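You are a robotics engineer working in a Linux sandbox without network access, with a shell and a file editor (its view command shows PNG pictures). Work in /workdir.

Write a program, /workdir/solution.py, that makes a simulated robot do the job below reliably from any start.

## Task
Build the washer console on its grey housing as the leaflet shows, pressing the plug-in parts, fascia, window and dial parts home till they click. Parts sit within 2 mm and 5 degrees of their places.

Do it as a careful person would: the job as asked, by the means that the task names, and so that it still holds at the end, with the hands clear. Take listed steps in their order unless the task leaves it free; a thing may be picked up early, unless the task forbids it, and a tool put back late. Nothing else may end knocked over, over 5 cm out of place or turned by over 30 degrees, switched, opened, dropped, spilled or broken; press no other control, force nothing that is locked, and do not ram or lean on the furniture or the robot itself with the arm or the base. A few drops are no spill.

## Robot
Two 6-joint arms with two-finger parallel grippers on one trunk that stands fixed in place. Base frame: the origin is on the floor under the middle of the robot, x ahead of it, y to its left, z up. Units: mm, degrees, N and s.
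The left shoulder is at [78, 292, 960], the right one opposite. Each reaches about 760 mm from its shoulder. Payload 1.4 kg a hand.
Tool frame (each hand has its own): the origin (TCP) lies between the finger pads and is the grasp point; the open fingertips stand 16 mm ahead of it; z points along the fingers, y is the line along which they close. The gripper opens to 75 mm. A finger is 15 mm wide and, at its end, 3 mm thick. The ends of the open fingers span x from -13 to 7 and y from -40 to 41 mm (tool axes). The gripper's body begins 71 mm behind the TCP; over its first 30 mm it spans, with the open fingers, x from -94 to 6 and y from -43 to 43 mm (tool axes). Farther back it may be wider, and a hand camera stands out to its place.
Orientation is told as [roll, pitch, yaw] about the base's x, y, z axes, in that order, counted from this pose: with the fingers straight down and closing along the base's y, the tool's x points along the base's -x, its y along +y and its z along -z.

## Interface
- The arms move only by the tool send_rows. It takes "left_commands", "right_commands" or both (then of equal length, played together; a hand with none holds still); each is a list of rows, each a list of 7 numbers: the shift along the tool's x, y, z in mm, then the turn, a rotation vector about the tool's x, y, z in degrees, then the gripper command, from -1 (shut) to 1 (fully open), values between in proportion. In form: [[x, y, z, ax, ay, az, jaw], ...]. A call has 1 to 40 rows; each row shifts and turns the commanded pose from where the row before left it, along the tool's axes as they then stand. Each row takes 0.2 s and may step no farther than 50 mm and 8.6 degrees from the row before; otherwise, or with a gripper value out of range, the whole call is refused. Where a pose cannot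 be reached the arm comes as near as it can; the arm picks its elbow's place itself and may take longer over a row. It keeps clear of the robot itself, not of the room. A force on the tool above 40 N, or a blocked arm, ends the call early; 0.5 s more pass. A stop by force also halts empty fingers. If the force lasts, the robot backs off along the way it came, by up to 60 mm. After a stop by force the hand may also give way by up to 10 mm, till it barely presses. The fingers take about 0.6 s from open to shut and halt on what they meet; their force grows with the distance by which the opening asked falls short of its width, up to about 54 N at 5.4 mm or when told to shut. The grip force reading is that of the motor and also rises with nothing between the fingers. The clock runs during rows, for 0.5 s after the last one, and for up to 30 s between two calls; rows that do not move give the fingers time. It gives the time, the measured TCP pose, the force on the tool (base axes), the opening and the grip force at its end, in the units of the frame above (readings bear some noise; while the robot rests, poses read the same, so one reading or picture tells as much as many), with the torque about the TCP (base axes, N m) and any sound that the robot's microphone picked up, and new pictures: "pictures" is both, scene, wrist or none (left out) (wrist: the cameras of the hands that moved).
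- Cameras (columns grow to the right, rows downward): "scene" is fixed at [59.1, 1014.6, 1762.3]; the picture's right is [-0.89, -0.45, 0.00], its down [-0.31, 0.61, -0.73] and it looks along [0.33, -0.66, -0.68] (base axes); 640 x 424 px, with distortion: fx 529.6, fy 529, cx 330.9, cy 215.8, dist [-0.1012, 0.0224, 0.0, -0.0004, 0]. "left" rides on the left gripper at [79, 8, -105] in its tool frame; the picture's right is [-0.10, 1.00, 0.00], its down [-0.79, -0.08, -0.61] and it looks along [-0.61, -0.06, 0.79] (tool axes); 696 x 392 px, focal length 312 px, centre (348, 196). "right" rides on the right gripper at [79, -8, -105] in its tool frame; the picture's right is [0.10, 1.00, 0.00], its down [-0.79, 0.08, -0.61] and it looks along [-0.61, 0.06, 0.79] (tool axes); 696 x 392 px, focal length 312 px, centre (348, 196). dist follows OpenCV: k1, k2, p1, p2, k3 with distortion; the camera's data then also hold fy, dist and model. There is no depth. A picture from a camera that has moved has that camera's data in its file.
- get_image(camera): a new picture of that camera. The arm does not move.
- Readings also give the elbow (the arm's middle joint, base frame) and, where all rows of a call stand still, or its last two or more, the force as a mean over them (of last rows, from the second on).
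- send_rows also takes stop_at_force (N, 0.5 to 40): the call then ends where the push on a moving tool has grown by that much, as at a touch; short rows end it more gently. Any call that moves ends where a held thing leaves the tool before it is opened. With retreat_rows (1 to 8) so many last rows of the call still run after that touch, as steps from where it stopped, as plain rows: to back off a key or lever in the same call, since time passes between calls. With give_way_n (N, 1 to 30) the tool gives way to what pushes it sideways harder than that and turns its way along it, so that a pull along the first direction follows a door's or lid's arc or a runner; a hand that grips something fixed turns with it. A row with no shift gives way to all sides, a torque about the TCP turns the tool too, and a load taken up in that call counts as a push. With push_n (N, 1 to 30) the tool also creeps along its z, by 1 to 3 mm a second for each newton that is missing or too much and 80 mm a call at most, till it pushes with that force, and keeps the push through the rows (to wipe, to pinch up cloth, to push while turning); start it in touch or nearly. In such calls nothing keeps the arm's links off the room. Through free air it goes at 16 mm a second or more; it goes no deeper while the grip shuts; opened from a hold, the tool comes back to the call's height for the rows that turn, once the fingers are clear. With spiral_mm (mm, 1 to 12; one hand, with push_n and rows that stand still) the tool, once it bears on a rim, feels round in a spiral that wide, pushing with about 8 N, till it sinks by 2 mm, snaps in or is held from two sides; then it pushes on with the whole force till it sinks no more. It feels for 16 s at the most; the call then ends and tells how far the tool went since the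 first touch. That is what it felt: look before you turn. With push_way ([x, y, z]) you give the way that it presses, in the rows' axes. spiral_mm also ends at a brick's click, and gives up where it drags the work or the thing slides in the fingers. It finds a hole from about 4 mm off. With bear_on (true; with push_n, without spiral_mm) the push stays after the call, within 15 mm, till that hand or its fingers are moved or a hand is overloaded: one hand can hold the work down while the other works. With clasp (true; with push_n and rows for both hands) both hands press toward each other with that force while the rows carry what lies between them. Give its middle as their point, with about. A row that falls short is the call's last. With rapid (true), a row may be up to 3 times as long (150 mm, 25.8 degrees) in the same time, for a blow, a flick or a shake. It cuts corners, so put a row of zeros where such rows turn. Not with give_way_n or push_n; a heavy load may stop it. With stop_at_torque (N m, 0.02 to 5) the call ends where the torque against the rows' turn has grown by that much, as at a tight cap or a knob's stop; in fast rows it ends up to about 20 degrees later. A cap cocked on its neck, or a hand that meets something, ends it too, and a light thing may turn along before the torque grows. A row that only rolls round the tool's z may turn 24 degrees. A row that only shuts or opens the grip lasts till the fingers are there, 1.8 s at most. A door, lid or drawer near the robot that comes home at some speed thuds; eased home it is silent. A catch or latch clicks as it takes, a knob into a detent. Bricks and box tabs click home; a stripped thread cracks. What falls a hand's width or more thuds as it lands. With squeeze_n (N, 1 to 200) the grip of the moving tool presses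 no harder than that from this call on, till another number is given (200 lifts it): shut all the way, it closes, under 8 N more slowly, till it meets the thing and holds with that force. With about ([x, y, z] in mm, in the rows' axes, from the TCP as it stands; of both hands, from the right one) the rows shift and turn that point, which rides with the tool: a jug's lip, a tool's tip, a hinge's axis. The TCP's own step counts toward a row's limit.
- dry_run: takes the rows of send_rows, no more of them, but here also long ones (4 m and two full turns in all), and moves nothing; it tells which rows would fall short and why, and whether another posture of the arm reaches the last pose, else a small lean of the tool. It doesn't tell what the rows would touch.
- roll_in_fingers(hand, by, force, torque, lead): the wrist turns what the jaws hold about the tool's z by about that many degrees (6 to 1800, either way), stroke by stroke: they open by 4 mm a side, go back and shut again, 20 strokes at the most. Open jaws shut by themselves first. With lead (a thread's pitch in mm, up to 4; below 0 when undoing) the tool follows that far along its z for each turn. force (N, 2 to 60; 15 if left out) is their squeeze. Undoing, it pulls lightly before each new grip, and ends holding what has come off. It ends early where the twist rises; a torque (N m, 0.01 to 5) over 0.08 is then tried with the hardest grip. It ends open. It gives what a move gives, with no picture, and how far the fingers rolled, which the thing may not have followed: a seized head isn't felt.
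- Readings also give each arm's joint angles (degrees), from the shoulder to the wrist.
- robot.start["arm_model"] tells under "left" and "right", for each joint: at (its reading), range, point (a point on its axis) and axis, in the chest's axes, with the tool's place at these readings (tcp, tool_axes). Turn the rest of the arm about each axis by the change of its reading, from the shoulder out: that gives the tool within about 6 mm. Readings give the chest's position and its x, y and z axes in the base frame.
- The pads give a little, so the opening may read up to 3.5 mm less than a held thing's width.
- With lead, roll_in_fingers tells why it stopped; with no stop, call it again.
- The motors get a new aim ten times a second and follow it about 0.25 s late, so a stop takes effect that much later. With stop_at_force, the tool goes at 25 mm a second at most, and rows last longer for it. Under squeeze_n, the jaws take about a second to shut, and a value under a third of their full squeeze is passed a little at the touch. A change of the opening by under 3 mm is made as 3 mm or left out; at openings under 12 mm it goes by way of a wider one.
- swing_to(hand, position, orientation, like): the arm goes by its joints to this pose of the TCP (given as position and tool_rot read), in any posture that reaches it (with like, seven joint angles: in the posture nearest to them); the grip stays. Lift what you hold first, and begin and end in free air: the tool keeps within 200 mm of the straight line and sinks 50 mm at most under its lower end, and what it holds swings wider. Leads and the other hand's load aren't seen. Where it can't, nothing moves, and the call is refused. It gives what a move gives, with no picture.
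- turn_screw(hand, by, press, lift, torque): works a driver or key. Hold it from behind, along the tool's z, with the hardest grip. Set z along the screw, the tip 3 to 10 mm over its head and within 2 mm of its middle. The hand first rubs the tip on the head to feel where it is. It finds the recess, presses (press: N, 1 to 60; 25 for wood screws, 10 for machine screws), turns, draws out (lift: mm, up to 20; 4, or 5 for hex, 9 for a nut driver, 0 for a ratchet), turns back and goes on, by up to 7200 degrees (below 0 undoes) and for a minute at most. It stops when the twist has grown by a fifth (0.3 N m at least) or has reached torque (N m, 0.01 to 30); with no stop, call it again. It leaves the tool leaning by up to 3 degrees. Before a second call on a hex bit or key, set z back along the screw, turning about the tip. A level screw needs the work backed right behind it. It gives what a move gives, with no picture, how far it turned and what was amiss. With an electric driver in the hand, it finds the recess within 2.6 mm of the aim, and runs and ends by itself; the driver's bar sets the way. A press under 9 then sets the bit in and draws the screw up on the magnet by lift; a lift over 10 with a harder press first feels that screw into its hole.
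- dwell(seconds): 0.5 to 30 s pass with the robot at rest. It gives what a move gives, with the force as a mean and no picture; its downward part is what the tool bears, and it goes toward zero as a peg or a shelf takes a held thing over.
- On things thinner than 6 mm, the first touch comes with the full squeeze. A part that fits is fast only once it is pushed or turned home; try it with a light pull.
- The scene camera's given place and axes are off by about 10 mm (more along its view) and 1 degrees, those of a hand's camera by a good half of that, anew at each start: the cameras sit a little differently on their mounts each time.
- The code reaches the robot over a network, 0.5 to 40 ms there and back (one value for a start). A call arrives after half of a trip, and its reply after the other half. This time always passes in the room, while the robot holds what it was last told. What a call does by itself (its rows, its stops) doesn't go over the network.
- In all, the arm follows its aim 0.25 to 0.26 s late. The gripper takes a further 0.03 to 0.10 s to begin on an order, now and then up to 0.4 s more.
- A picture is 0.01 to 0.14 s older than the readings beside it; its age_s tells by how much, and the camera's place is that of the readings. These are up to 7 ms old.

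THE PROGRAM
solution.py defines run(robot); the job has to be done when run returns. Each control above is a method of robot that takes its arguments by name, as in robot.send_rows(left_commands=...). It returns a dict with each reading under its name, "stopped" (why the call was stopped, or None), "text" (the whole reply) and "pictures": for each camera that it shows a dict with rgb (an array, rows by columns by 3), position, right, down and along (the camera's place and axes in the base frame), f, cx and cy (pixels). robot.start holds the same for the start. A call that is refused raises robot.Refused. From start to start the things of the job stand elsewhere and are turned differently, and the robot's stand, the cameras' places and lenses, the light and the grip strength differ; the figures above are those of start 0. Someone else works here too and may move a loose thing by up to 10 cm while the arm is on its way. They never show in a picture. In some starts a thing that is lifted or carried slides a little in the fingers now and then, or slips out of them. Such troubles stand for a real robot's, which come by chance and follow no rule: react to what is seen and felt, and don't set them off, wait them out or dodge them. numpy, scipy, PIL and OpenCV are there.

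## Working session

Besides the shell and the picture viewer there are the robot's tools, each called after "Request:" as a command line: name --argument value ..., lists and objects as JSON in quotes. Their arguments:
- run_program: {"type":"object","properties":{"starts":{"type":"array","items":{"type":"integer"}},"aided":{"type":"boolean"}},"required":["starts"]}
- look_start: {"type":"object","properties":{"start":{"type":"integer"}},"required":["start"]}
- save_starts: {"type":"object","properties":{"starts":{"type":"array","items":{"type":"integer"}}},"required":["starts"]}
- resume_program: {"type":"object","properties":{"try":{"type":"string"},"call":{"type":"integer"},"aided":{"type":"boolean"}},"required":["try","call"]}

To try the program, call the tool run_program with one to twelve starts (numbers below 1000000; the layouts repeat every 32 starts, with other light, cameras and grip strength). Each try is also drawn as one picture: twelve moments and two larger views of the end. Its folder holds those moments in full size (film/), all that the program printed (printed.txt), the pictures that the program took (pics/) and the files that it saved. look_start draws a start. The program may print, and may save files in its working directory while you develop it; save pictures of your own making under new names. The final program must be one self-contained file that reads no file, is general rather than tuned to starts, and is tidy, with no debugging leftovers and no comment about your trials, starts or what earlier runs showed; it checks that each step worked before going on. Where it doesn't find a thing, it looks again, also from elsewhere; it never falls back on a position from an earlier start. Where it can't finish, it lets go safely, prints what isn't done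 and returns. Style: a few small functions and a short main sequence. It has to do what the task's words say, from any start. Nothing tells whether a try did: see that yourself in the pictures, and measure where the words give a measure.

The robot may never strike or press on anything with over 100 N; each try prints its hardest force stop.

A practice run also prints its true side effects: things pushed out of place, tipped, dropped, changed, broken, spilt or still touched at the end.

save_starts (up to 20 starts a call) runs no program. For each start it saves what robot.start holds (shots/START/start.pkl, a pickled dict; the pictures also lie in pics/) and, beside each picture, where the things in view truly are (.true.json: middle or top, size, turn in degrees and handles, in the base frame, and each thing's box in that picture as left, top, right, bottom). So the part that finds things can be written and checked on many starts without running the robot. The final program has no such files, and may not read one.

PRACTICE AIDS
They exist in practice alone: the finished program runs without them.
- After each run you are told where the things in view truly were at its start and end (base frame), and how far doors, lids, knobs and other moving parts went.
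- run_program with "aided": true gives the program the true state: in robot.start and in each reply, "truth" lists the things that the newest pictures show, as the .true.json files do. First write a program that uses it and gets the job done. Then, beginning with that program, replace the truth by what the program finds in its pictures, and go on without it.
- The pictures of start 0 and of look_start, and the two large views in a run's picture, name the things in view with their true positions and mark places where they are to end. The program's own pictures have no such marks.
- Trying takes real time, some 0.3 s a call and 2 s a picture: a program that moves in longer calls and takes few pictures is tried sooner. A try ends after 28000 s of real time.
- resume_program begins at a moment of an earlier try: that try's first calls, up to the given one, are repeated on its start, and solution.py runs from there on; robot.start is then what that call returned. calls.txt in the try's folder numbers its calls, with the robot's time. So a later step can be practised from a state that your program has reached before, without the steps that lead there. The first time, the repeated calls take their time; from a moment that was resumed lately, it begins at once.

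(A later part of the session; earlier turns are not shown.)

```bash
cd /workdir; cat src/a_geom.py src/b_solid.py src/c_parts.py
```

```text
"""Builds the washer console as its leaflet shows.

Every part has a small solid model. The hand cameras fit these models to the edges in their pictures,
which gives where the hand, what it holds and the work truly are. Units: mm, N and degrees.
"""
import collections
import contextlib
import functools
import itertools
import re

import cv2
import numpy as np
from scipy import ndimage
from scipy.spatial import ConvexHull
from scipy.spatial.transform import Rotation

TABLE = 740.0
UP = np.array([0.0, 0.0, 1.0])


class Trouble(Exception):
    """Something did not work, and may be tried again."""


class Lost(Exception):
    """The job can't be finished."""


# ---------------------------------------------------------------- poses (4 x 4 matrices)

def shift(x=0.0, y=0.0, z=0.0):
    T = np.eye(4)
    T[:3, 3] = x, y, z
    return T


def turn(axis, degrees):
    """A turn, or an array of turns, about the x, y or z axis (0, 1, 2)."""
    c, s = np.cos(np.radians(degrees)), np.sin(np.radians(degrees))
    i, j = (axis + 1) % 3, (axis + 2) % 3
    T = np.zeros(np.shape(c) + (4, 4)) + np.eye(4)
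    T[..., i, i], T[..., i, j], T[..., j, i], T[..., j, j] = c, -s, s, c
    return T


def twist(v):
    """The pose given by a shift and a rotation vector."""
    T = shift(*v[:3])
    T[:3, :3] = cv2.Rodrigues(np.radians(np.asarray(v[3:], float)))[0]
    return T


def untwist(T):
    return np.r_[T[:3, 3], Rotation.from_matrix(T[:3, :3]).as_rotvec(degrees=True)]


def raised(T, by):
    return shift(z=by) @ T


def inv(T):
    out = np.eye(4)
    out[:3, :3] = T[:3, :3].T
    out[:3, 3] = -T[:3, :3].T @ T[:3, 3]
    return out


def apply(T, points):
    return np.asarray(points, float) @ T[:3, :3].T + T[:3, 3]


def length(v):
    return np.sqrt(np.sum(np.square(v), axis=-1))


def unit(v):
    return v / np.maximum(length(v), 1e-9)[..., None]


def heading(v):
    return np.degrees(np.arctan2(v[1], v[0]))


def angle(a, b):
    return np.degrees(np.arccos(np.clip(np.dot(a, b), -1, 1)))


def wrap(degrees):
    return (degrees + 180) % 360 - 180


# ---------------------------------------------------------------- solid models

class Solid:
    """A convex solid, less its holes. `disc` (x, y, radius) makes it an upright cylinder."""

    def __init__(self, corners, planes, lines, colour, holes=(), disc=None):
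        self.corners, self.planes = np.array(corners, float), np.array(planes, float)
        self.lines, self.colour, self.holes, self.disc = lines, np.array(colour, float), holes, disc
        self.middle = (self.corners.min(0) + self.corners.max(0)) / 2
        self.radius = length(self.corners - self.middle).max()
        self.rims, self.clear = self._rims(), SEE_THROUGH.get(colour, 0)

    def _rims(self):
        """Points on the sharp edges, with the edges' directions."""
        out = [np.zeros((0, 6))] + [line_points(a, b) for a, b in self.lines]
        if self.disc:
            x, y, r = self.disc
            a = np.linspace(0, 2 * np.pi, int(8 + 2 * round(r)), endpoint=False)
            c, s, o = np.cos(a), np.sin(a), 0 * a
            out += [np.c_[x + r * c, y + r * s, o + z, -s, c, o] for z in self.corners[[0, -1], 2]]
        return np.vstack(out)

    def edges(self, eye):
        """The edge points as seen from `eye`, with those of the holes."""
        out = [self.rims] + [hole.edges(eye) for hole in self.holes]
        if self.disc:
            x, y, r = self.disc
            far = np.hypot(eye[0] - x, eye[1] - y)
            for side in (-1, 1) if far > r else ():
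                a = np.arctan2(eye[1] - y, eye[0] - x) + side * np.arccos(r / far)
                out.append(line_points(*[(x + r * np.cos(a), y + r * np.sin(a), z) for z in self.corners[[0, -1], 2]]))
        return np.vstack(out)

    def span(self, eye, rays):
        """Where the rays enter and leave the solid, and its normals there."""
        rate = rays @ self.planes[:, :3].T
        rate[np.abs(rate) < 1e-9] = 1e-9
        t = (self.planes[:, 3] - self.planes[:, :3] @ eye) / rate
        near, far = np.where(rate < 0, t, -1e9), np.where(rate > 0, t, 1e9)
        t0, t1 = near.max(1), far.min(1)
        n0, n1 = self.planes[near.argmax(1), :3], self.planes[far.argmin(1), :3]
        if self.disc:
            off, flat = eye[:2] - self.disc[:2], rays[:, :2]
            a, b = np.sum(flat * flat, 1) + 1e-12, flat @ off
            square = b * b - a * (off @ off - self.disc[2] ** 2)
            root = np.sqrt(np.maximum(square, 0))
            for t, n, sign in ((t0, n0, -1), (t1, n1, 1)):
                side = (sign * root - b) / a
                on = sign * side < sign * t
                t[on] = side[on]
                n[on] = np.c_[(off + flat[on] * side[on, None]) / self.disc[2], np.zeros(on.sum())]
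            t1[square <= 0] = -1e9
        return t0, t1, n0, n1

    def hit(self, eye, rays):
        """Distance to the surface along each ray (inf for a miss), its normal, and whether it is in a hole."""
        t, leave, normal, _ = self.span(eye, rays)
        inner = np.zeros(len(rays), bool)
        for hole in self.holes:
            h0, h1, _, wall = hole.span(eye, rays)
            through = (h0 <= t + 1e-3) & (h1 > t)
            t[through], normal[through] = h1[through], -wall[through]
            inner |= through
        return np.where((t < leave - 1e-3) & (t > 0), t, np.inf), normal, inner

    def distance(self, points, faces=slice(None)):
        """About how far the points lie outside the solid."""
        d = (points @ self.planes[faces, :3].T - self.planes[faces, 3]).max(1, initial=-1e9)
        if self.disc:
            d = np.maximum(d, length(points[:, :2] - self.disc[:2]) - self.disc[2])
        for hole in self.holes:
            level = np.abs(points[:, 2] - hole.middle[2]) < np.ptp(hole.corners[:, 2]) / 2 + 1
            d = np.where(level, np.maximum(d, -hole.distance(points, hole.planes[:, 2] == 0)), d)
        return d

    def moved(self, by):
        return Solid(self.corners + by, np.c_[self.planes[:, :3], self.planes[:, 3] + self.planes[:, :3] @ by],
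                     [(a + by, b + by) for a, b in self.lines], tuple(self.colour), [hole.moved(by) for hole in self.holes],
                     self.disc and (*(self.disc[:2] + by[:2]), self.disc[2]))


def line_points(a, b):
    a, b = np.array(a, float), np.array(b, float)
    size = round(length(b - a) / 4) * 4 + 1
    count = int(max(2, size / np.clip(size / 8, 2, 6)))
    part = (np.arange(count)[:, None] + 0.5) / count
    return np.c_[a + part * (b - a), np.tile(unit(b - a), (count, 1))]


def box(x, y, long, wide, z0, z1, colour=(0, 0, 0), holes=()):
    low, high = np.array([x - long / 2, y - wide / 2, z0]), np.array([x + long / 2, y + wide / 2, z1])
    corners = [np.where(pick, high, low) for pick in itertools.product((0, 1), repeat=3)]
    lines = [(corners[i], corners[i + bit]) for bit in (1, 2, 4) for i in range(8) if not i & bit]
    return Solid(corners, np.r_[np.c_[np.eye(3), high], np.c_[-np.eye(3), -low]], lines, colour, holes)


def disc(x, y, across, z0, z1, colour=(0, 0, 0), holes=()):
    r, around = across / 2, np.linspace(0, 2 * np.pi, 12, endpoint=False)
    corners = [(x + r * np.cos(a), y + r * np.sin(a), z) for z in (z0, z1) for a in around]
    return Solid(corners, [(0, 0, 1, z1), (0, 0, -1, -z0)], [], colour, holes, (x, y, r))


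def hull(corners, lines, colour, holes=()):
    planes = np.unique(ConvexHull(corners).equations.round(4), axis=0) * [1, 1, 1, -1]
    return Solid(corners, planes, [(corners[i], corners[j]) for i, j in lines], colour, holes)


def cone(below, above, z0, z1, colour, holes=()):
    corners = [apply(turn(2, yaw), (across / 2, 0, z)) for yaw in range(0, 360, 15) for across, z in ((below, z0), (above, z1))]
    return hull(corners, [(i - 2, i) for i in range(len(corners))], colour, holes)


def skin(solids, spacing):
    """Points on the boxes around the solids."""
    points = []
    for solid in solids:
        low, high = solid.corners.min(0), solid.corners.max(0)
        lines = [np.linspace(a, b, int((b - a) / spacing) + 2) for a, b in zip(low, high)]
        grid = np.stack(np.meshgrid(*lines), -1).reshape(-1, 3)
        points.append(grid[((grid == low) | (grid == high)).any(1)])
    return np.vstack(points)


class Body:
    """Solids at a pose."""

    def __init__(self, solids, pose):
        self.solids, self.pose = solids, pose

    def corners(self):
        return apply(self.pose, np.vstack([solid.corners for solid in self.solids]))

    def distance(self, points):
        local = apply(inv(self.pose), points)
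        return np.min([solid.distance(local) for solid in self.solids], axis=0)


def cast(bodies, eye, rays):
    """For each unit ray: how far it goes, the colour that it should meet, and which body (-1: the table)."""
    depth = np.where(rays[:, 2] < -1e-3, (TABLE - 1 - eye[2]) / np.minimum(rays[:, 2], -1e-3), 1e5)
    colour, which = np.tile(BLUE_TOP, (len(rays), 1)), np.full(len(rays), -1)
    for number, body in sorted(enumerate(bodies), key=lambda pair: pair[1].solids[0].clear):
        R, behind = body.pose[:3, :3], depth.copy() if body.solids[0].clear else depth
        local_eye, local = R.T @ (eye - body.pose[:3, 3]), rays @ R
        for solid in body.solids:
            to = solid.middle - local_eye
            near = np.flatnonzero(to @ to - (local @ to) ** 2 < solid.radius ** 2)
            if len(near):
                t, normal, inner = solid.hit(local_eye, local[near])
                first = t < behind[near]
                up, near = (normal[first] @ R[2]).clip(-0.2)[:, None], near[first]
                light = (SIDE_LIGHT + (1 - SIDE_LIGHT) * up) * np.where(inner[first], 0.75, 1)[:, None]
                colour[near] += (solid.colour * light - colour[near]) * (1 - solid.clear)
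                depth[near], which[near] = t[first], number
    return depth, colour, which


# ---------------------------------------------------------------- the things of the job
# Each is modelled as it stands when built in: x toward the dial, y away from the keys, z up from its foot.

BLUE_TOP, SIDE_LIGHT = np.array([103.0, 120, 139]), np.array([0.42, 0.445, 0.47])
BLACK, DARK, GREY, WHITE = (45, 46, 46), (61, 63, 63), (134, 139, 140), (222, 226, 227)
PAPER, CREAM, CHROME, SMOKED, HAZY = (230, 226, 208), (214, 212, 193), (175, 177, 175), (62, 78, 78), (60, 62, 66)
BRASS, PINK, GREEN, PURPLE = (160, 138, 75), (200, 159, 161), (58, 105, 72), (78, 69, 102)
ORANGE, YELLOW, TEAL, NAVY, SLATE = (198, 112, 57), (203, 182, 66), (94, 182, 178), (60, 83, 133), (86, 90, 92)
MIRROR = (100, 100, 100)  # an upright mirror shows what lies under it, as if it were clear
SEE_THROUGH = {SMOKED: 0.25, HAZY: 0.72, MIRROR: 0.95}
KEY_COLOURS = {"red": (177, 64, 62), "blue": (60, 101, 168), "grey": (141, 146, 150), "green": (68, 152, 86)}
KEYS = [(-63.5 + 21 * (i - 2.5), -11.5) for i in range(6)]
GLOSS = {MIRROR: 1, HAZY: 0.6, KEY_COLOURS["grey"]: 0.6}  # how much an edge counts whose colours are not as expected
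PIN = (79, 16)  # the red pin that tells the housing's ends apart
ROUND = 24


class Kind:
    """A kind of thing.

    turns: in how many ways it can be turned about z and look the same
    rests: the tilts, about x and then y, in which it can lie, the likeliest first
    grips: where the pads go (x, y, z), the width there, the closing line's heading and the fingers' depth
    entry: how far above its place it first meets what takes it
    loose: how far above its place it may be let go
    """

    def __init__(self, solids, colour, turns=1, rests=((0, 0),), grips=(), entry=0, loose=0, rough=False, lifts=(0,), vague=1):
        self.solids, self.colour, self.turns, self.grips = solids, np.array(colour, float), turns, grips
        self.entry, self.loose, self.rough, self.lifts, self.vague = entry, loose, rough, lifts, vague
        corners = np.vstack([solid.corners for solid in solids])
        self.middle = (corners.min(0) + corners.max(0)) / 2
        self.radius, self.height = length(corners - self.middle).max(), corners[:, 2].max()
        self.large = self.radius > 60
        self.level = 0 if rough else solids[0].corners[:, 2].max() if self.large else 9 if self.height > 25 else 5
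        self.bulk = np.prod(np.sort(np.ptp(corners, axis=0))[1:]) * (0.8 if turns == ROUND else 1)
        self.skin, points = skin(solids[:1], 40), skin(solids, 1 + self.radius / 15)
        self.surface = points[Body(solids, np.eye(4)).distance(points) < 0.3]
        self.foot = corners[corners[:, 2] < 0.1]
        self.foot_size = np.ptp(self.foot[:, :2], axis=0).min() / 2
        tilts = [turn(1, y) @ turn(0, x) @ shift(*-self.middle) for x, y in rests]
        self.rests = [shift(z=-apply(tilt, corners)[:, 2].min()) @ tilt for tilt in tilts]


def socket(x, y, outside, inside, top):
    shape = box if len(outside) == 2 else disc
    return shape(x, y, *outside, 1.6, top, BLACK, [shape(x, y, *inside, 1.6, top)])


def tube(outside, inside, z0, z1, colour):
    return disc(0, 0, outside, z0, z1, colour, [disc(0, 0, inside, z0, z1)])


def board_solids():
    return ([box(0, 0, 281, 47, 0, 1.6, GREEN, [disc(*PIN, 5.4, 0, 1.6)])]
            + [disc(x, y, 8.7, 1.6, 3.4, DARK) for x, y in KEYS]
            + [disc(x, -11.5, 4.2, 1.6, 16.2, CREAM) for x in (-131.5, 4.5)]
            + [socket(x, 12.3, (17, 11.8), (11.6, 6.5), 6.9) for x in (-118, -84)]
            + [socket(-52, 12.3, (18, 10), (13.1, 4.5), 6.9), socket(-25, 12.3, (13.7,), (7.2,), 6.9),
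               socket(46, 5.9, (31.2, 9.5), (27.3, 4.2), 13.8), socket(110, 0, (24.7,), (11.8,), 6.6),
               box(5, 12.4, 21.5, 18, 1.6, 21, NAVY), box(5, 12.4, 13.6, 18.3, 1.6, 21.2, (195, 160, 75))])


def housing_solids():
    return ([box(0, 0, 294, 60, 0, 3.3, GREY), box(0, 0, 288.3, 54.3, 3.3, 11, GREY, [box(0, 0, 282, 48, 3.3, 11)]),
             disc(*PIN, 4.8, 3.3, 16, KEY_COLOURS["red"])]
            + [box(x, 0, 4.1, 48, 3.3, 8, GREY) for x in (-135, -85, -35, 20, 60, 110, 135)])


def fascia_solids():
    holes = [disc(x, y, 15.4, 30, 33) for x, y in KEYS]
    holes += [disc(110, 0, 31.6, 30, 33), box(46, 0, 51.8, 27.7, 30, 33), box(0, 0, 289, 55, 0, 30.01)]
    return [box(0, 0, 294.2, 60.2, 0, 33, WHITE, holes)]


def frame_solids():
    holes = [disc(x + 63.5, 0, 14.4, 0, 11.5) for x, _ in KEYS] + [disc(x, 0, 5, 0, 11.5) for x in (-68, 68)]
    return [box(0, 0, 147.2, 22.3, 0, 11.5, CREAM, holes)]


def display_solids():
    loops = [(x, y) for x in (-10.95, 2.5, 13.95) for y in (-3.55, 3.55)]
    return ([box(0, 0, 49.4, 23.5, 6.5, 15.5, (200, 200, 195)), box(0, 0, 49.41, 23.51, 15.4, 15.6, BLACK),
             box(0, 5.9, 25.2, 3.4, 0, 6.5, BRASS), disc(-20.4, 5.3, 4, 15.6, 15.7, KEY_COLOURS["red"])]
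            + [box(x, y, 8, 9.1, 15.6, 15.7, (170, 178, 172), [box(x, y, 4.7, 5.1, 15.65, 15.7)]) for x, y in loops])


def plug_in(long, wide, plug, colour):
    solids = [box(0, 0, long, wide, 5.4, 19.3, colour), box(0, 0, *plug, 0, 5.4, BRASS)]
    grips = [(0, 0, 14.5, long, 0, 4), (0, 0, 13, long, 0, 2), (0, 0, 15.5, wide, 90, 4)]
    return Kind(solids, colour, 2, ((90, 0), (0, 0), (0, 90), (180, 0)), grips, entry=5.3)


def key(colour):
    return Kind([disc(0, 0, 13.5, 0, 28.4, colour)], colour, ROUND, ((0, 0), (90, 0)), [(0, 0, 24, 14, 0, 4), (0, 0, 22, 14, 0, 2)], 10, 3)


def wedge(wide, deep, high, colour):
    corners = [(x, y, z) for x in (-wide / 2, wide / 2) for y, z in ((0, 0), (deep / 2, high), (deep, 0))]
    return hull(corners, [(0, 3), (0, 1), (3, 4), (1, 4), (1, 2), (4, 5), (2, 5)], colour)


KINDS = {
    "housing": Kind(housing_solids(), GREY),
    "board": Kind(board_solids(), GREEN, grips=[(5, 12.4, 15, 21.5, 0, 7), (5, 12.4, 15, 18, 90, 7)], entry=11, lifts=(0, 12)),
    "key frame": Kind(frame_solids(), CREAM, 2, ((0, 0), (90, 0)), [(0, 0, 8, 22, 90, 4)], 15),
    "relay": plug_in(18.7, 14.6, (11, 4.2), ORANGE),
    "capacitor": plug_in(17.8, 10.6, (12.1, 2.5), YELLOW),
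    "buzzer": Kind([disc(0, 0, 13.8, 5.5, 15.3, SLATE), disc(0, 0, 6.6, 0, 5.5, BRASS)], SLATE, ROUND,
                   ((0, 0), (90, 0), (180, 0)), [(0, 0, 11.5, 14, 0, 4), (0, 0, 11.5, 14, 0, 2), (0, 0, 9, 14, 0, 2)], 5.3),
    "display": Kind(display_solids(), BLACK, 1, ((22, 0), (-55, 0), (90, 0), (-90, 0), (180, 0)),
                    [(0, 0, 12, 50, 0, 4), (0, 0, 12, 50, 0, 2), (0, 0, 12, 24, 90, 4), (0, 0, 12, 24, 90, 2)], 6, vague=1.5),
    "rotor": Kind([disc(0, 0, across, z0, z1, PURPLE) for across, z0, z1 in
                   ((24.7, 5.5, 16.2), (11, 0, 5.5), (13.7, 16.2, 33.2), (8.2, 33.2, 42.6))], PURPLE, ROUND,
                  ((107, 0), (0, 0), (38, 0)), [(0, 0, 27, 14, 0, 5), (0, 0, 27, 14, 0, 2), (0, 0, 12, 25, 0, 4)], 5.3),
    "light ring": Kind([tube(41, 25.6, 0, 21.6, TEAL)], TEAL, ROUND, ((0, 0), (90, 0)),
                       [(0, 0, 16, 41, 0, 6)], 17),
    "fascia": Kind(fascia_solids(), WHITE, grips=[(0, 0, 22, 60, 90, 9), (84, 0, 31.4, 26, 0, 5)], entry=8.5),
    "window": Kind([box(0, 0, 57.7, 33.4, 3, 8.4, HAZY), hull(box(0, 0, 52.4, 27.9, 0, 3).corners, [], SMOKED)], DARK, 2,
                   grips=[(0, 0, 6, 34, 90, 2), (0, 0, 6, 58, 0, 2)], entry=3, loose=1.5, vague=2),
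    "bezel": Kind([tube(44.6, 24.4, 3, 8.4, MIRROR), tube(30, 24.4, 0, 3, MIRROR),
                   cone(44.8, 41.3, 8.4, 10.6, CHROME, [disc(0, 0, 24.4, -50, 10.6)])],
                  CHROME, ROUND, grips=[(0, 0, 6.5, 45, 0, 3), (0, 0, 6.5, 45, 0, 2)], entry=3, loose=1.5, vague=1.3),
    "knob": Kind([disc(0, 0, 33.6, 0, 18, WHITE, [disc(0, 0, 22.4, 13.3, 18)])], WHITE, ROUND,
                 ((0, 0), (90, 0), (180, 0)), [(0, 0, 12, 34, 0, 5)], 10),
    "cap": Kind([disc(0, 0, 29.2, 3, 8.7, NAVY), disc(0, 0, 21, 0, 3, NAVY), cone(29.2, 26, 8.7, 10.5, NAVY)], NAVY, ROUND,
                grips=[(0, 0, 6.5, 29, 0, 3), (0, 0, 6.5, 29, 0, 2)], entry=3, loose=1.5),
    **{name + " key": key(colour) for name, colour in KEY_COLOURS.items()},
    "plug tray": Kind([box(0, 0, 150, 104, 0, 12.2, PINK, [
        box(-50, -30, 12.2, 7.1, 4, 12.2), box(0, -30, 12.2, 7.1, 4, 12.2), box(50, -30, 13.3, 5.1, 4, 12.2),
        box(-30, 31, 27.5, 5.5, 4, 12.2), disc(50, 25, 8, 4, 12.2)])], PINK),
    "dial tray": Kind([box(0, 0, 156, 116, 0, 12.2, PINK, [
        disc(-40, 30, 32.8, 4, 12.2), disc(-40, -33, 13.1, 4, 12.2), disc(40, -33, 22.8, 4, 12.2),
        box(37, 31, 52, 28, 10, 12.2)])], PINK),
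    "board rest": Kind([box(0, 0, 169, 12, 0, 4, DARK)] + [box(x, 0, 11.6, 35.4, 0, 11.4, DARK) for x in (-90, 90)], DARK, 2),
    "leaflet": Kind([wedge(421, 294, 263, PAPER)], PAPER, 2, rough=True),
    "bin": Kind([box(0, 0, 230, 142, 0, 130, DARK)], BLACK, 2, rough=True, vague=2.2),
}

# The leaflet's steps: the part, what takes it, its place there, and where it is pressed till it clicks.
STEPS = [
    ("board", "housing", (0, 0, 8), None),
    ("key frame", "board", (-63.5, -11.5, 1.6), None),
    ("relay", "board", (-118, 12.3, 1.7), (0, 0)),
    ("relay", "board", (-84, 12.3, 1.7), (0, 0)),
    ("capacitor", "board", (-52, 12.3, 1.7), (0, 0)),
    ("buzzer", "board", (-25, 12.3, 2), (0, 0)),
    ("display", "board", (46, 0, 7.8), (0, 6)),
    ("rotor", "board", (110, 0, 2), (0, 0)),
    ("light ring", "board", (110, 0, 1.6), None),
    *[(colour + " key", "board", (x, y, 4), None)
      for colour, (x, y) in zip(("red", "blue", "grey", "grey", "grey", "green"), KEYS)],
    ("fascia", "housing", (0, 0, 3.3), (0, 0)),
    ("window", "fascia", (46, 0, 30.2), (0, 0)),
    ("bezel", "fascia", (110, 0, 30), (0, 0)),
    ("knob", "rotor", (0, 0, 33.5), (0, 0)),
    ("cap", "knob", (0, 0, 15), (0, 0)),
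]


class Thing(Body):
    """A thing on the table or in a hand. `host` is what it has been built onto.

    `alarms` counts how often it seemed to have moved, and then was found at the same place.
    """

    def __init__(self, name, pose, kind=None):
        self.name, self.kind, self.host, self.alarms = name, kind or KINDS[name], None, 0
        super().__init__(self.kind.solids, pose)

    def middle(self):
        return apply(self.pose, self.kind.middle)


# ---------------------------------------------------------------- the gripper, in the tool's frame

FINGER = np.array([(16, -4, 2.9), (-10.7, -26, 7.6), (-53, -54, 25)])  # along it: z, rear edge's x, thickness
PALM = [box(-43.5, 0, 101, 90, -110, -53, BLACK), box(-44, 0, 70, 70, -200, -110, BLACK),
        box(83, 0, 24, 44, -134, -108, BLACK), box(40, 0, 70, 36, -150, -120, BLACK)]


def finger_solids(width):
    solids = []
    for side, piece in itertools.product((-1, 1), (0, 1)):
        corners = [(x, side * (width / 2 + y), z) for z, rear, thick in FINGER[piece:piece + 2]
                   for x, y in ((6, 0), (6, thick), (rear, thick / 2), (rear, 0))]
        solids.append(hull(corners, [(1, 5), (3, 7), (0, 4)] + [(0, 1), (0, 3)] * (piece == 0), (60, 60, 60)))
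    return solids


def finger_points(width, levels, spacing):
    points = []
    for z in levels:
        rear, thick = (np.interp(-z, -FINGER[:, 0], FINGER[:, i]) for i in (1, 2))
        points += [(x, side * (width / 2 + y), z) for side in (-1, 1)
                   for x in np.linspace(rear, 6, int((6 - rear) / spacing) + 2)
                   for y in np.linspace(0, thick, int(thick / spacing / 1.5) + 2)]
    return np.array(points)


@functools.cache
def hand_points(width):
    """Close points on the fingers' ends, and sparse ones on the rest of the hand."""
    return (finger_points(width, np.arange(16, -15, -3), 3),
            np.vstack([finger_points(width, np.linspace(-20, -53, 4), 12), skin(PALM[::2], 16), skin(PALM[1::2], 25)]))
```

```bash
cd /workdir; cat src/d_view.py src/e_arm.py
```

```text
# ---------------------------------------------------------------- pictures and edge fitting

OPPONENT = np.array([[1 / 3, 1 / 3, 1 / 3], [1.2, -1.2, 0], [-0.7, -0.7, 1.4]], np.float32)
HUE = np.array([[-1, 0, 1], [-0.5, 1, -0.5], [1 / 3, 1 / 3, 1 / 3]], np.float32)


def hue(rgb):
    """How much bluer, greener and brighter a colour is than the table, as logarithms."""
    return np.log((np.asarray(rgb, np.float32) + 8) / (BLUE_TOP + 8).astype(np.float32)) @ HUE.T


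def unlike(hues, rgb, vague=1):
    """From 0 where the hues may be those of this colour in some light, to 1."""
    wanted = hue(rgb)
    vivid = np.minimum(length(wanted[..., :2]), length((wanted - hue(GREY))[..., :2]))
    room = np.float32([0.055, 0.03, 0.5]) + vivid[..., None] * np.float32([0.28, 0.18, 0])
    return np.minimum(length((hues - wanted) / room) / (3 * vague), 1) ** 2


class View:
    """A picture, with its colours scaled so that the table has its usual blue, and the camera's pose."""

    def __init__(self, picture, pose=None):
        self.focal = np.array([picture["f"], picture.get("fy", picture["f"])])
        self.centre = np.array([picture["cx"], picture["cy"]])
        self.pose = told_pose(picture) if pose is None else pose
        rgb = np.asarray(picture["rgb"], np.float32)
        if "dist" in picture:
            K = np.array([[self.focal[0], 0, self.centre[0]], [0, self.focal[1], self.centre[1]], [0, 0, 1]])
            rgb = cv2.undistort(rgb, K, np.array(picture["dist"], float))
        self.rgb = cv2.GaussianBlur(rgb * (BLUE_TOP / table_colour(rgb)).astype(np.float32), (0, 0), 0.6)
        self.tones, self.hues = self.rgb @ OPPONENT.T, hue(self.rgb)
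        self.size = np.array(rgb.shape[1::-1])
        self.riders = []

    def project(self, points):
        local = apply(inv(self.pose), points)
        return local[..., :2] / np.maximum(local[..., 2:], 1) * self.focal + self.centre

    def rays(self, pixels):
        flat = (np.asarray(pixels, float) - self.centre) / self.focal
        return unit(np.c_[flat, np.ones(len(flat))]) @ self.pose[:3, :3].T

    def on_level(self, pixels, z):
        rays = self.rays(pixels)
        return self.pose[:3, 3] + rays * ((z - self.pose[2, 3]) / np.minimum(rays[:, 2:], -1e-3))

    def shows(self, pixels, margin=3):
        return np.all((pixels >= margin) & (pixels <= self.size - 1 - margin), axis=-1)

    def carried(self):
        """The fingers and what they hold, which ride with the camera."""
        return [Body(rider.solids, self.pose @ rider.pose) for rider in self.riders]


def told_pose(picture):
    T = shift(*picture["position"])
    T[:3, :3] = Rotation.from_matrix(np.c_[picture["right"], picture["down"], picture["along"]]).as_matrix()
    return T


def table_colour(rgb):
    """The colour of the well lit parts of the blue table top."""
    small = cv2.resize(rgb, None, fx=0.2, fy=0.2, interpolation=cv2.INTER_AREA).reshape(-1, 3) + 1
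    hue = np.log(small[:, [0, 2]] / small[:, 1:2])
    usual = np.log(BLUE_TOP[[0, 2]] / BLUE_TOP[1])
    near = np.ones(len(small), bool)
    for width in (0.19, 0.13, 0.09, 0.07):
        close = (length(hue - usual) < width) & (hue[:, 1] - hue[:, 0] > 0.17) & (small[:, 1] > 50)
        if close.sum() > 30:
            near, usual = close, np.median(hue[close], axis=0)
    return np.exp([usual[0], 0, usual[1]]) * np.percentile(small[near, 1], 60)


def sample(image, pixels):
    count = pixels.size // 2
    rows = np.resize(pixels.astype(np.float32), (count // 256 + 1, 256, 2))
    found = cv2.remap(image, rows, None, cv2.INTER_LINEAR, borderMode=cv2.BORDER_REPLICATE)
    return found.reshape(-1, *image.shape[2:])[:count].reshape(pixels.shape[:-1] + image.shape[2:])


class Outline:
    """The edges of a body that a view should show, and the step in colour expected across each."""

    def __init__(self, view, body, others=(), riders=True):
        self.view, self.body, self.gloss = view, body, GLOSS.get(tuple(body.solids[0].colour), 0)
        eye = view.pose[:3, 3]
        edges = np.vstack([solid.edges(apply(inv(body.pose), eye)) for solid in body.solids])
        self.local, self.along = edges[:, :3], edges[:, 3:]
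        ahead = (apply(body.pose, self.local) - eye) @ view.pose[:3, 2] > 30
        self.keep(ahead & view.shows(self.pixels()[0], 5))
        pixels, normal = self.pixels()
        bodies = [body, *others] + (view.carried() if riders else [])
        rays = view.rays(np.vstack([pixels + k * normal for k in (-0.7, 0.7, -3.5, 3.5)]))
        depth, colour, which = (a.reshape(4, len(pixels), *a.shape[1:]) for a in cast(bodies, eye, rays))
        gap = depth - length(apply(body.pose, self.local) - eye)
        own = (which[:2] == 0) & (np.abs(gap[:2]) < 6)
        covered = ((which > 0) & (gap < -6)).any(0) | (gap[:2] < -6).all(0) | (gap[:2] < -12).any(0)
        self.step = (colour[1] - colour[0]) @ OPPONENT.T
        self.keep(own.any(0) & ~covered & (length(self.step) > 12))

    def keep(self, which):
        for name in ("local", "along", "step"):
            if hasattr(self, name):
                setattr(self, name, getattr(self, name)[which])

    def pixels(self):
        """Where the edges lie in the picture, and their normals there."""
        at = self.view.project(apply(self.body.pose, self.local))
        way = unit(self.view.project(apply(self.body.pose, self.local + 0.1 * self.along)) - at)
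        return at, way[:, ::-1] * [1, -1]

    def profiles(self, reach):
        """Offsets along the normals; at each, the colour gradient as expected, and how like the edge it is."""
        at, normal = self.pixels()
        offsets = np.arange(-2 * reach - 2, 2 * reach + 3) / 2
        line = at[:, None] + offsets[:, None] * normal[:, None]
        side = (normal[:, ::-1] * [1, -1])[:, None]
        tones = sum(sample(self.view.tones, line + k * side) for k in (-1, 0, 1)) / 3
        change = tones[:, 4:] - tones[:, :-4]
        rise = np.einsum("nsc,nc->ns", change, unit(self.step))
        enough = 14 * self.gloss or 0.2 * length(self.step)[:, None] + 4
        if self.gloss:
            rise = np.maximum(rise, self.gloss * length(change))
        like = np.clip(rise / (length(change) + 2), 0, 1) * np.tanh(rise.clip(0) / enough)
        return offsets[2:-2], rise, like

    def measure(self, reach):
        """Finds each edge within `reach` pixels; keeps its line in the picture and a weight."""
        at, self.normal = self.pixels()
        self.weight, self.level = np.zeros(len(at)), np.zeros(len(at))
        if len(at):
            offsets, rise, like = self.profiles(reach + 1)
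            peak = (rise[:, 1:-1] >= rise[:, :-2]) & (rise[:, 1:-1] > rise[:, 2:])
            strong = np.sqrt(rise.clip(0) / np.maximum(rise.max(1, keepdims=True), 1))
            merit = (like * strong * np.exp(-0.5 * (offsets / (reach + 1)) ** 2))[:, 1:-1] * peak
            rows, best = np.arange(len(at)), merit.argmax(1) + 1
            a, b, c = (rise[rows, best + k] for k in (-1, 0, 1))
            found = offsets[best] + 0.25 * np.clip((a - c) / np.minimum(a - 2 * b + c, -1e-6), -1, 1)
            self.level = np.sum(at * self.normal, 1) + found
            self.weight = like[rows, best] ** 2 * (merit.max(1) > 0.1)

    def misses(self):
        """How far, in pixels, each edge lies from where it was found, and the gradient of that in space."""
        points = apply(self.body.pose, self.local)
        local = apply(inv(self.view.pose), points)
        scaled = self.normal * self.view.focal / local[:, 2:]
        gradient = np.c_[scaled, -np.sum(scaled * local[:, :2], 1) / local[:, 2]] @ self.view.pose[:3, :3].T
        return np.sum(self.view.project(points) * self.normal, 1) - self.level, points, gradient

    def support(self):
        """The share of the expected edges that the picture shows at their places."""
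        if not len(self.local):
            return 0.0
        self.measure(2)
        return float(np.mean(np.sqrt(self.weight) * np.exp(-0.5 * (self.misses()[0] / 0.9) ** 2)))


class Free:
    """Lets views or bodies move together in a fit, by about `sigma` along and about the axes of `frame`."""

    def __init__(self, owners, sigma, frame):
        self.owners, self.sigma, self.frame = owners, np.maximum(sigma, 1e-3), twist(untwist(frame))
        self.value = np.zeros(6)

    def nudge(self, step):
        self.value = self.value + step
        move = self.frame @ twist(step) @ inv(self.frame)
        for owner in self.owners:
            owner.pose = move @ owner.pose

    def motions(self):
        """How each owner shifts and turns about the base's axes for a unit step of each value."""
        R, M = self.frame[:3, :3], np.zeros((6, 6))
        M[:3, :3], M[3:, 3:], M[:3, 3:] = R, R, np.radians(np.cross(self.frame[:3, 3], R.T).T)
        return {owner: M for owner in self.owners}


def fit(outlines, frees, reaches=(6, 4, 3, 2, 2), noise=0.7):
    """Moves what is free till the outlines lie on the edges of their pictures. Gives the covariance."""
    prior = np.concatenate([free.sigma for free in frees]) ** -2.0
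    ends = np.cumsum([0] + [len(free.sigma) for free in frees])
    for reach in reaches:
        motion = collections.defaultdict(lambda: np.zeros((6, len(prior))))
        for free, first, last in zip(frees, ends, ends[1:]):
            for owner, M in free.motions().items():
                motion[owner][:, first:last] = M
        for outline in outlines:
            outline.measure(reach)
        for scale in (reach, reach / 2, reach / 4):
            H, g = np.diag(prior), prior * np.concatenate([free.value for free in frees])
            for outline in outlines:
                miss, points, gradient = outline.misses()
                J, M = np.c_[gradient, np.radians(np.cross(points, gradient))], motion[outline.body] - motion[outline.view]
                weight = outline.weight / (1 + (miss / scale) ** 2) ** 2 / (noise * max(1, scale)) ** 2
                H += M.T @ (J.T @ (J * weight[:, None])) @ M
                g += M.T @ (J.T @ (weight * miss))
            for free, step in zip(frees, np.split(np.linalg.solve(H, -g), ends[1:-1])):
                free.nudge(step)
    return np.linalg.inv(H)


def best_shift(outlines, reach, stride=1):
    """The shift in pixels at which the outlines of one view meet the most edges, and the share that they meet."""
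    at, normal = (np.vstack(a) for a in zip(*[outline.pixels() for outline in outlines]))
    step = np.vstack([outline.step for outline in outlines])
    if len(at) < 5:
        return np.zeros(2), 0.0
    few = slice(None, None, 1 + len(at) // 300)
    at, normal, step, tones = at[few], normal[few], step[few], outlines[0].view.tones
    span = np.arange(-reach, reach + 1, stride)
    shifts = np.stack(np.meshgrid(span, span), -1).reshape(-1, 2)
    grid, across = at[:, None] + shifts, (0.8 + 0.4 * stride) * normal[:, None]
    change = sample(tones, grid + across) - sample(tones, grid - across)
    rise = np.einsum("nsc,nc->ns", change, unit(step).astype(np.float32)).clip(0)
    score = np.mean(rise / (length(change) + 2) * np.tanh(rise / (0.3 * length(step)[:, None] + 4)), axis=0)
    best = np.argmax(score * (1 - 0.1 * (length(shifts) / reach) ** 2))
    return shifts[best].astype(float), float(score[best])


# ---------------------------------------------------------------- the arms

LOW, HIGH = np.array([-148, -88, -999, -88, 2, -118]), np.array([173, 118, 175, 88, 178, 118])
FOREARM = np.hypot(245, 60)
STRAIGHT = np.degrees(np.arctan2(60, 245))  # what the elbow reads when the arm is stretched out
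DOWN = np.diag([-1.0, 1, -1, 1])
WRIST_TO_TCP = np.array([44, 0, 166.3])
NARROW = -0.8  # the jaw command with which the fingers hide least
PLAY = 0.11  # degrees, in the first joint
STIFFNESS = np.array([80, 80, 80, 10, 10, 10])  # N m per radian
SAG = np.array([1.46, 2.8, 2.3, 10])  # degrees per metre of lever
SHAKE = np.array([0.6, 1, -1, 1.2, 1.2, 1.2])


def links(sign, q):
    """The frames of shoulder, elbow, wrist, hand and tool. `sign` is 1 for the left arm, -1 for the right."""
    q = np.moveaxis(q, -1, 0)
    shoulder = shift(60, 300 * sign, 960) @ turn(2, -sign * q[0]) @ shift(20) @ turn(1, q[1])
    elbow = shoulder @ shift(z=264) @ turn(1, q[2] - 90)
    wrist = elbow @ shift(245, 0, 60) @ turn(1, q[3] - 90)
    hand = wrist @ shift(z=-74) @ turn(0, sign * (q[4] - 90)) @ turn(2, sign * q[5])
    return np.array([shoulder, elbow, wrist, hand, hand @ DOWN @ shift(*WRIST_TO_TCP)])


def joints(sign, poses, longest=None):
    """The joint angles for tool poses. Where these are too far, the elbow comes out more than straight.

    With `longest`, the wrist comes as near as it can without going farther than that from the shoulder.
    """
    R = poses[..., :3, :3]
    x, y, z = np.moveaxis(poses[..., :3, 3] - R @ WRIST_TO_TCP - [60, 300 * sign, 960], -1, 0)
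    way = np.arctan2(y, x)
    c, s, M = np.cos(way)[..., None], np.sin(way)[..., None], R * [-1, 1, -1]
    ahead, across = c * M[..., 0, :] + s * M[..., 1, :], c * M[..., 1, :] - s * M[..., 0, :]
    pitch = np.arctan2(ahead[..., 2], M[..., 2, 2])
    out, up = np.hypot(x, y) - 20 + 74 * np.sin(pitch), z + 74 * np.cos(pitch)
    far = np.clip(np.hypot(out, up), 30, longest or 263.999 + FOREARM)
    shoulder = np.arctan2(out, up) - np.arccos((264 ** 2 + far ** 2 - FOREARM ** 2) / (2 * 264 * far))
    elbow = np.arccos((far ** 2 - 264 ** 2 - FOREARM ** 2) / (2 * 264 * FOREARM))
    elbow = elbow + np.radians(STRAIGHT + (0 if longest else far - np.hypot(out, up)))
    return np.degrees(np.stack([-sign * way, shoulder, elbow, pitch - shoulder - elbow + np.pi,
                                np.pi / 2 - sign * np.arcsin(across[..., 2].clip(-1, 1)),
                                sign * np.arctan2(across[..., 0], across[..., 1])], -1))


def usual_mount(sign):
    """The camera's pose in the tool's frame."""
    right, down = np.array([-0.0975 * sign, 0.9952, 0.001]), np.array([-0.7872, -0.077 * sign, -0.6118])
    T = shift(79, 8 * sign, -105)
    T[:3, :3] = Rotation.from_matrix(np.c_[right, down, np.cross(right, down)]).as_matrix()
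    return T


def between(a, b, step, degrees):
    """Poses on the straight way from a to b, no farther apart than `step` and `degrees`."""
    way = untwist(inv(a) @ b)
    count = int(np.ceil(max(length(way[:3]) / step, length(way[3:]) / degrees, 1e-9)))
    return [a @ twist(way * (i + 1) / count) for i in range(count)]


class Arm:
    """One arm. Its methods take and give true poses: `flaws` turns them into the poses that the robot reads.

    The flaws are the six joints' offsets, more sag in the wrist, and the shift and pitch of the arm's foot.
    `drift` is what the pictures add to them near the place where the hand works.
    """

    def __init__(self, robot, side):
        self.robot, self.side, self.sign = robot, side, 1 if side == "left" else -1
        self.flaws, self.play, self.q, self.mount = np.zeros(11), 0.0, None, usual_mount(self.sign)
        self.held, self.in_hand, self.gripped = None, None, 0  # the load, its pose in the tool's frame and its width
        self.view, self.clicks, self.drift = None, 0, np.eye(4)
        self.setbacks = []  # tool poses at which something went wrong, and how much to shun each
        self.read(robot.start)
        self.aim, self.jaw = self.told, 1.0

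    def read(self, reply):
        self.reply, self.width = reply, reply[self.side + "_grip_width"]
        self.force = np.array(reply[self.side + "_contact_force"])
        self.told = shift(*reply[self.side + "_position"])
        self.told[:3, :3] = Rotation.from_euler("xyz", reply[self.side + "_tool_rot"], degrees=True).as_matrix()
        self.told = self.told @ DOWN
        before, self.q = self.q, joints(self.sign, self.told)
        if before is not None:
            self.play = np.clip(self.play + before[0] - self.q[0], -PLAY, PLAY)
        if self.held:
            self.held.pose = self.tool() @ self.in_hand

    def bend(self, q):
        """By how much the true joint angles differ from their readings."""
        frames = links(self.sign, q)[:, :3]
        axes = [frames[0, :, 1]] * 3 + [self.sign * frames[2, :, 0]]
        lever = np.sum(np.cross(UP, frames[3:, :, 3].mean(0) - frames[:4, :, 3]) * axes, 1) / 1000
        return self.flaws[:6] + np.r_[0, -0.3 * np.eye(4)[1] + (SAG + self.flaws[6] * np.eye(4)[2]) * lever, 0]

    def stand(self):
        """How the whole arm is displaced. The readings hide most of what the wrist's offsets do to the TCP."""
        pitch, roll, spin = self.flaws[3:6]
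        hidden = [1.7 + 4.25 * pitch, self.sign * (0.5 - 1.1 * roll + 0.55 * spin), 0.4 - 0.55 * pitch]
        foot = shift(60, 300 * self.sign, 960)
        return foot @ shift(*(hidden + self.flaws[7:10])) @ turn(1, self.flaws[10] - 0.9) @ inv(foot)

    def tool_at(self, q, play):
        return self.stand() @ links(self.sign, q + self.bend(q) + [play, 0, 0, 0, 0, 0])[-1]

    def tool(self):
        return self.drift @ self.tool_at(self.q, self.play)

    def as_told(self, pose):
        q = joints(self.sign, inv(self.drift @ self.stand()) @ pose, 514.5)
        return links(self.sign, q - self.bend(q - self.bend(q)))[-1]

    def rows(self, poses):
        return [[*map(float, untwist(inv(a) @ b)), self.jaw] for a, b in itertools.pairwise([self.aim, *poses])]

    def send(self, aims, step=40, **options):
        """Moves through poses as the robot reads them."""
        poses = [pose for a, b in itertools.pairwise([self.aim, *aims]) for pose in between(a, b, step, 8)]
        for some in (poses[first:first + 40] for first in range(0, len(poses), 40)):
            self.read(self.robot.send_rows(**{self.side + "_commands": self.rows(some)}, **options))
            self.clicks += any(sound in str(self.reply.get("heard")) for sound in ("click", "snap"))
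            short = re.search(r"out of reach.*?row (\d+)", self.reply["text"])
            self.aim = self.told if self.reply["stopped"] else some[int(short[1]) - 1 if short else -1]
            if self.reply["stopped"] or short:
                raise Trouble(self.reply["stopped"] or "a pose is out of reach")
            if self.has_lost_load():
                raise Trouble(f"the {self.held.name} has slipped out")

    def has_lost_load(self):
        return self.held and self.width < 0.7 * self.gripped - 1

    def can_follow(self, poses):
        rows = self.rows([self.as_told(pose) for pose in poses[::-1 - len(poses) // 40][::-1]])
        return "short" not in self.robot.dry_run(**{self.side + "_commands": rows})["text"]

    def move(self, poses, step=40, **options):
        self.send([self.as_told(pose) for pose in poses], step, **options)

    def glide(self, poses):
        """Moves fast, but starts, turns and stops softly, so that the arm does not swing."""
        aims = [aim for a, b in itertools.pairwise([self.aim, *map(self.as_told, poses)]) for aim in between(a, b, 38, 7.6)]
        for some in np.array_split(np.array(aims), 1 + len(aims) // 36):
            angles = joints(self.sign, np.array([self.aim] * 2 + [*some] + [some[-1]] * 2))
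            smooth = ndimage.convolve1d(angles, np.array([1, 2, 3, 2, 1]) / 9, axis=0, mode="nearest")
            self.send([links(self.sign, q)[-1] for q in smooth], step=45)
        if length((self.told - self.aim)[:3, 3]) > 12:
            self.settle(poses[-1], within=4)

    def grip(self, width, **options):
        self.jaw = float(np.clip(width / 37.5 - 1, -1, 1))
        self.send([self.aim] * 2, **options)

    def shake(self, poses, sizes):
        """Moves through the poses with a small shake, which frees the joints from their friction."""
        angles = joints(self.sign, np.array([self.as_told(pose) for pose in poses]))
        shaken = [links(self.sign, q + SHAKE * size * (-1) ** i)[-1] for i, (q, size) in enumerate(zip(angles, sizes))]
        self.send(shaken, step=30)
        self.play = 0.0
        self.read(self.reply)

    def ease(self, pose, size=0.8, last=0.1):
        """Goes straight to a pose near by, with a fading shake."""
        way = between(self.tool(), pose, 2, 1) + [pose] * 6
        self.shake(way, [*np.linspace(size, last, len(way) - 1), 0])

    def settle(self, pose, within=0.8, size=0.9, tries=3):
        """Comes to rest at a pose in free air, and learns how far from its aim the arm rests there."""
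        for _ in range(tries):
            self.ease(pose, size)
            self.aim = self.aim @ twist(0.7 * untwist(inv(self.aim) @ self.told))
            if length((self.tool() - pose)[:3, 3] * [1, 1, 0.6]) < within:
                break

    def pressing(self, pose, point, force):
        """What to ask for, so that the soft arm at `pose` presses down on `point` with `force`.

        Where a plumb push would bend the arm too far, the push slants a little away from the shoulder.
        """
        q, local = joints(self.sign, self.as_told(pose)), apply(inv(pose), point)
        at = np.array([apply(links(self.sign, q + d)[-1], local) for d in np.eye(7, 6) * 0.1])
        lever, outward = (at[:6] - at[6]) / np.radians(100), turn(2, -self.sign * q[0])[:3, 0]
        for slant in np.linspace(0, 0.3, 7):
            aim = links(self.sign, q + np.degrees(force * lever @ (slant * outward - UP) / STIFFNESS))[-1]
            if length((aim - pose)[:3, 3]) < 95:
                break
        return aim

    def press(self, pose, point, most=31):
        """Presses harder and harder till something clicks, and lets up softly. Gives whether it clicked."""
        clicks = self.clicks
        with contextlib.suppress(Trouble):
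            for force in np.unique(np.minimum((8, 14, 19, 24, 28, 31), most)):
                self.send([self.pressing(pose, point, force)], step=7)
                if self.clicks > clicks:
                    break
        self.send([self.pressing(pose, point, force * share) for share in (0.3, 0.15, 0.05, 0.01, 0)], step=15)
        return self.clicks > clicks

    def look(self, fresh=True):
        """Takes a picture once the arm is at rest, or the one that came with the last reading."""
        if fresh:
            self.send([self.aim], pictures="wrist")
        view = View(self.reply["pictures"][self.side])
        view.arm, view.q, view.play, view.width = self, self.q, self.play, self.width
        self.view = view
        self.place(view)
        return view

    def place(self, view):
        """Works out where the camera was for one of its views."""
        view.pose = self.drift @ self.tool_at(view.q, view.play) @ self.mount
        view.riders = [Body(finger_solids(view.width) + PALM[:1], inv(self.mount))]

    def hand(self):
        return Body(finger_solids(self.width) + PALM, self.tool())

    def balls(self, pose):
        """Centres and radii of balls that cover the arm and its load, with the tool at `pose`."""
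        shoulder, elbow, wrist, hand, _ = links(self.sign, joints(self.sign, inv(self.stand()) @ pose))[:, :3, 3]
        centres = np.vstack([np.linspace(shoulder, elbow, 4), np.linspace(elbow, wrist, 6), [hand],
                             apply(pose, [(-44, 0, -85), (-20, 0, -30), (0, 0, 5), (83, 0, -120), (30, 0, -135)])])
        radii = [55] * 4 + [50] * 6 + [50, 75, 35 + self.width / 3, 14 + self.width / 2, 30, 35]
        load = apply(pose @ self.in_hand, skin(self.held.solids[:1], 60)) if self.held else np.zeros((0, 3))
        return np.vstack([centres, load]), np.r_[radii, np.full(len(load), 25)]

    def gap(self, pose, other, other_pose=None):
        """How far the arm, with its tool at `pose`, stays from the other one."""
        (mine, r), (theirs, s) = self.balls(pose), other.balls(other.tool() if other_pose is None else other_pose)
        return np.min(length(mine[:, None] - theirs) - r[:, None] - s)
```

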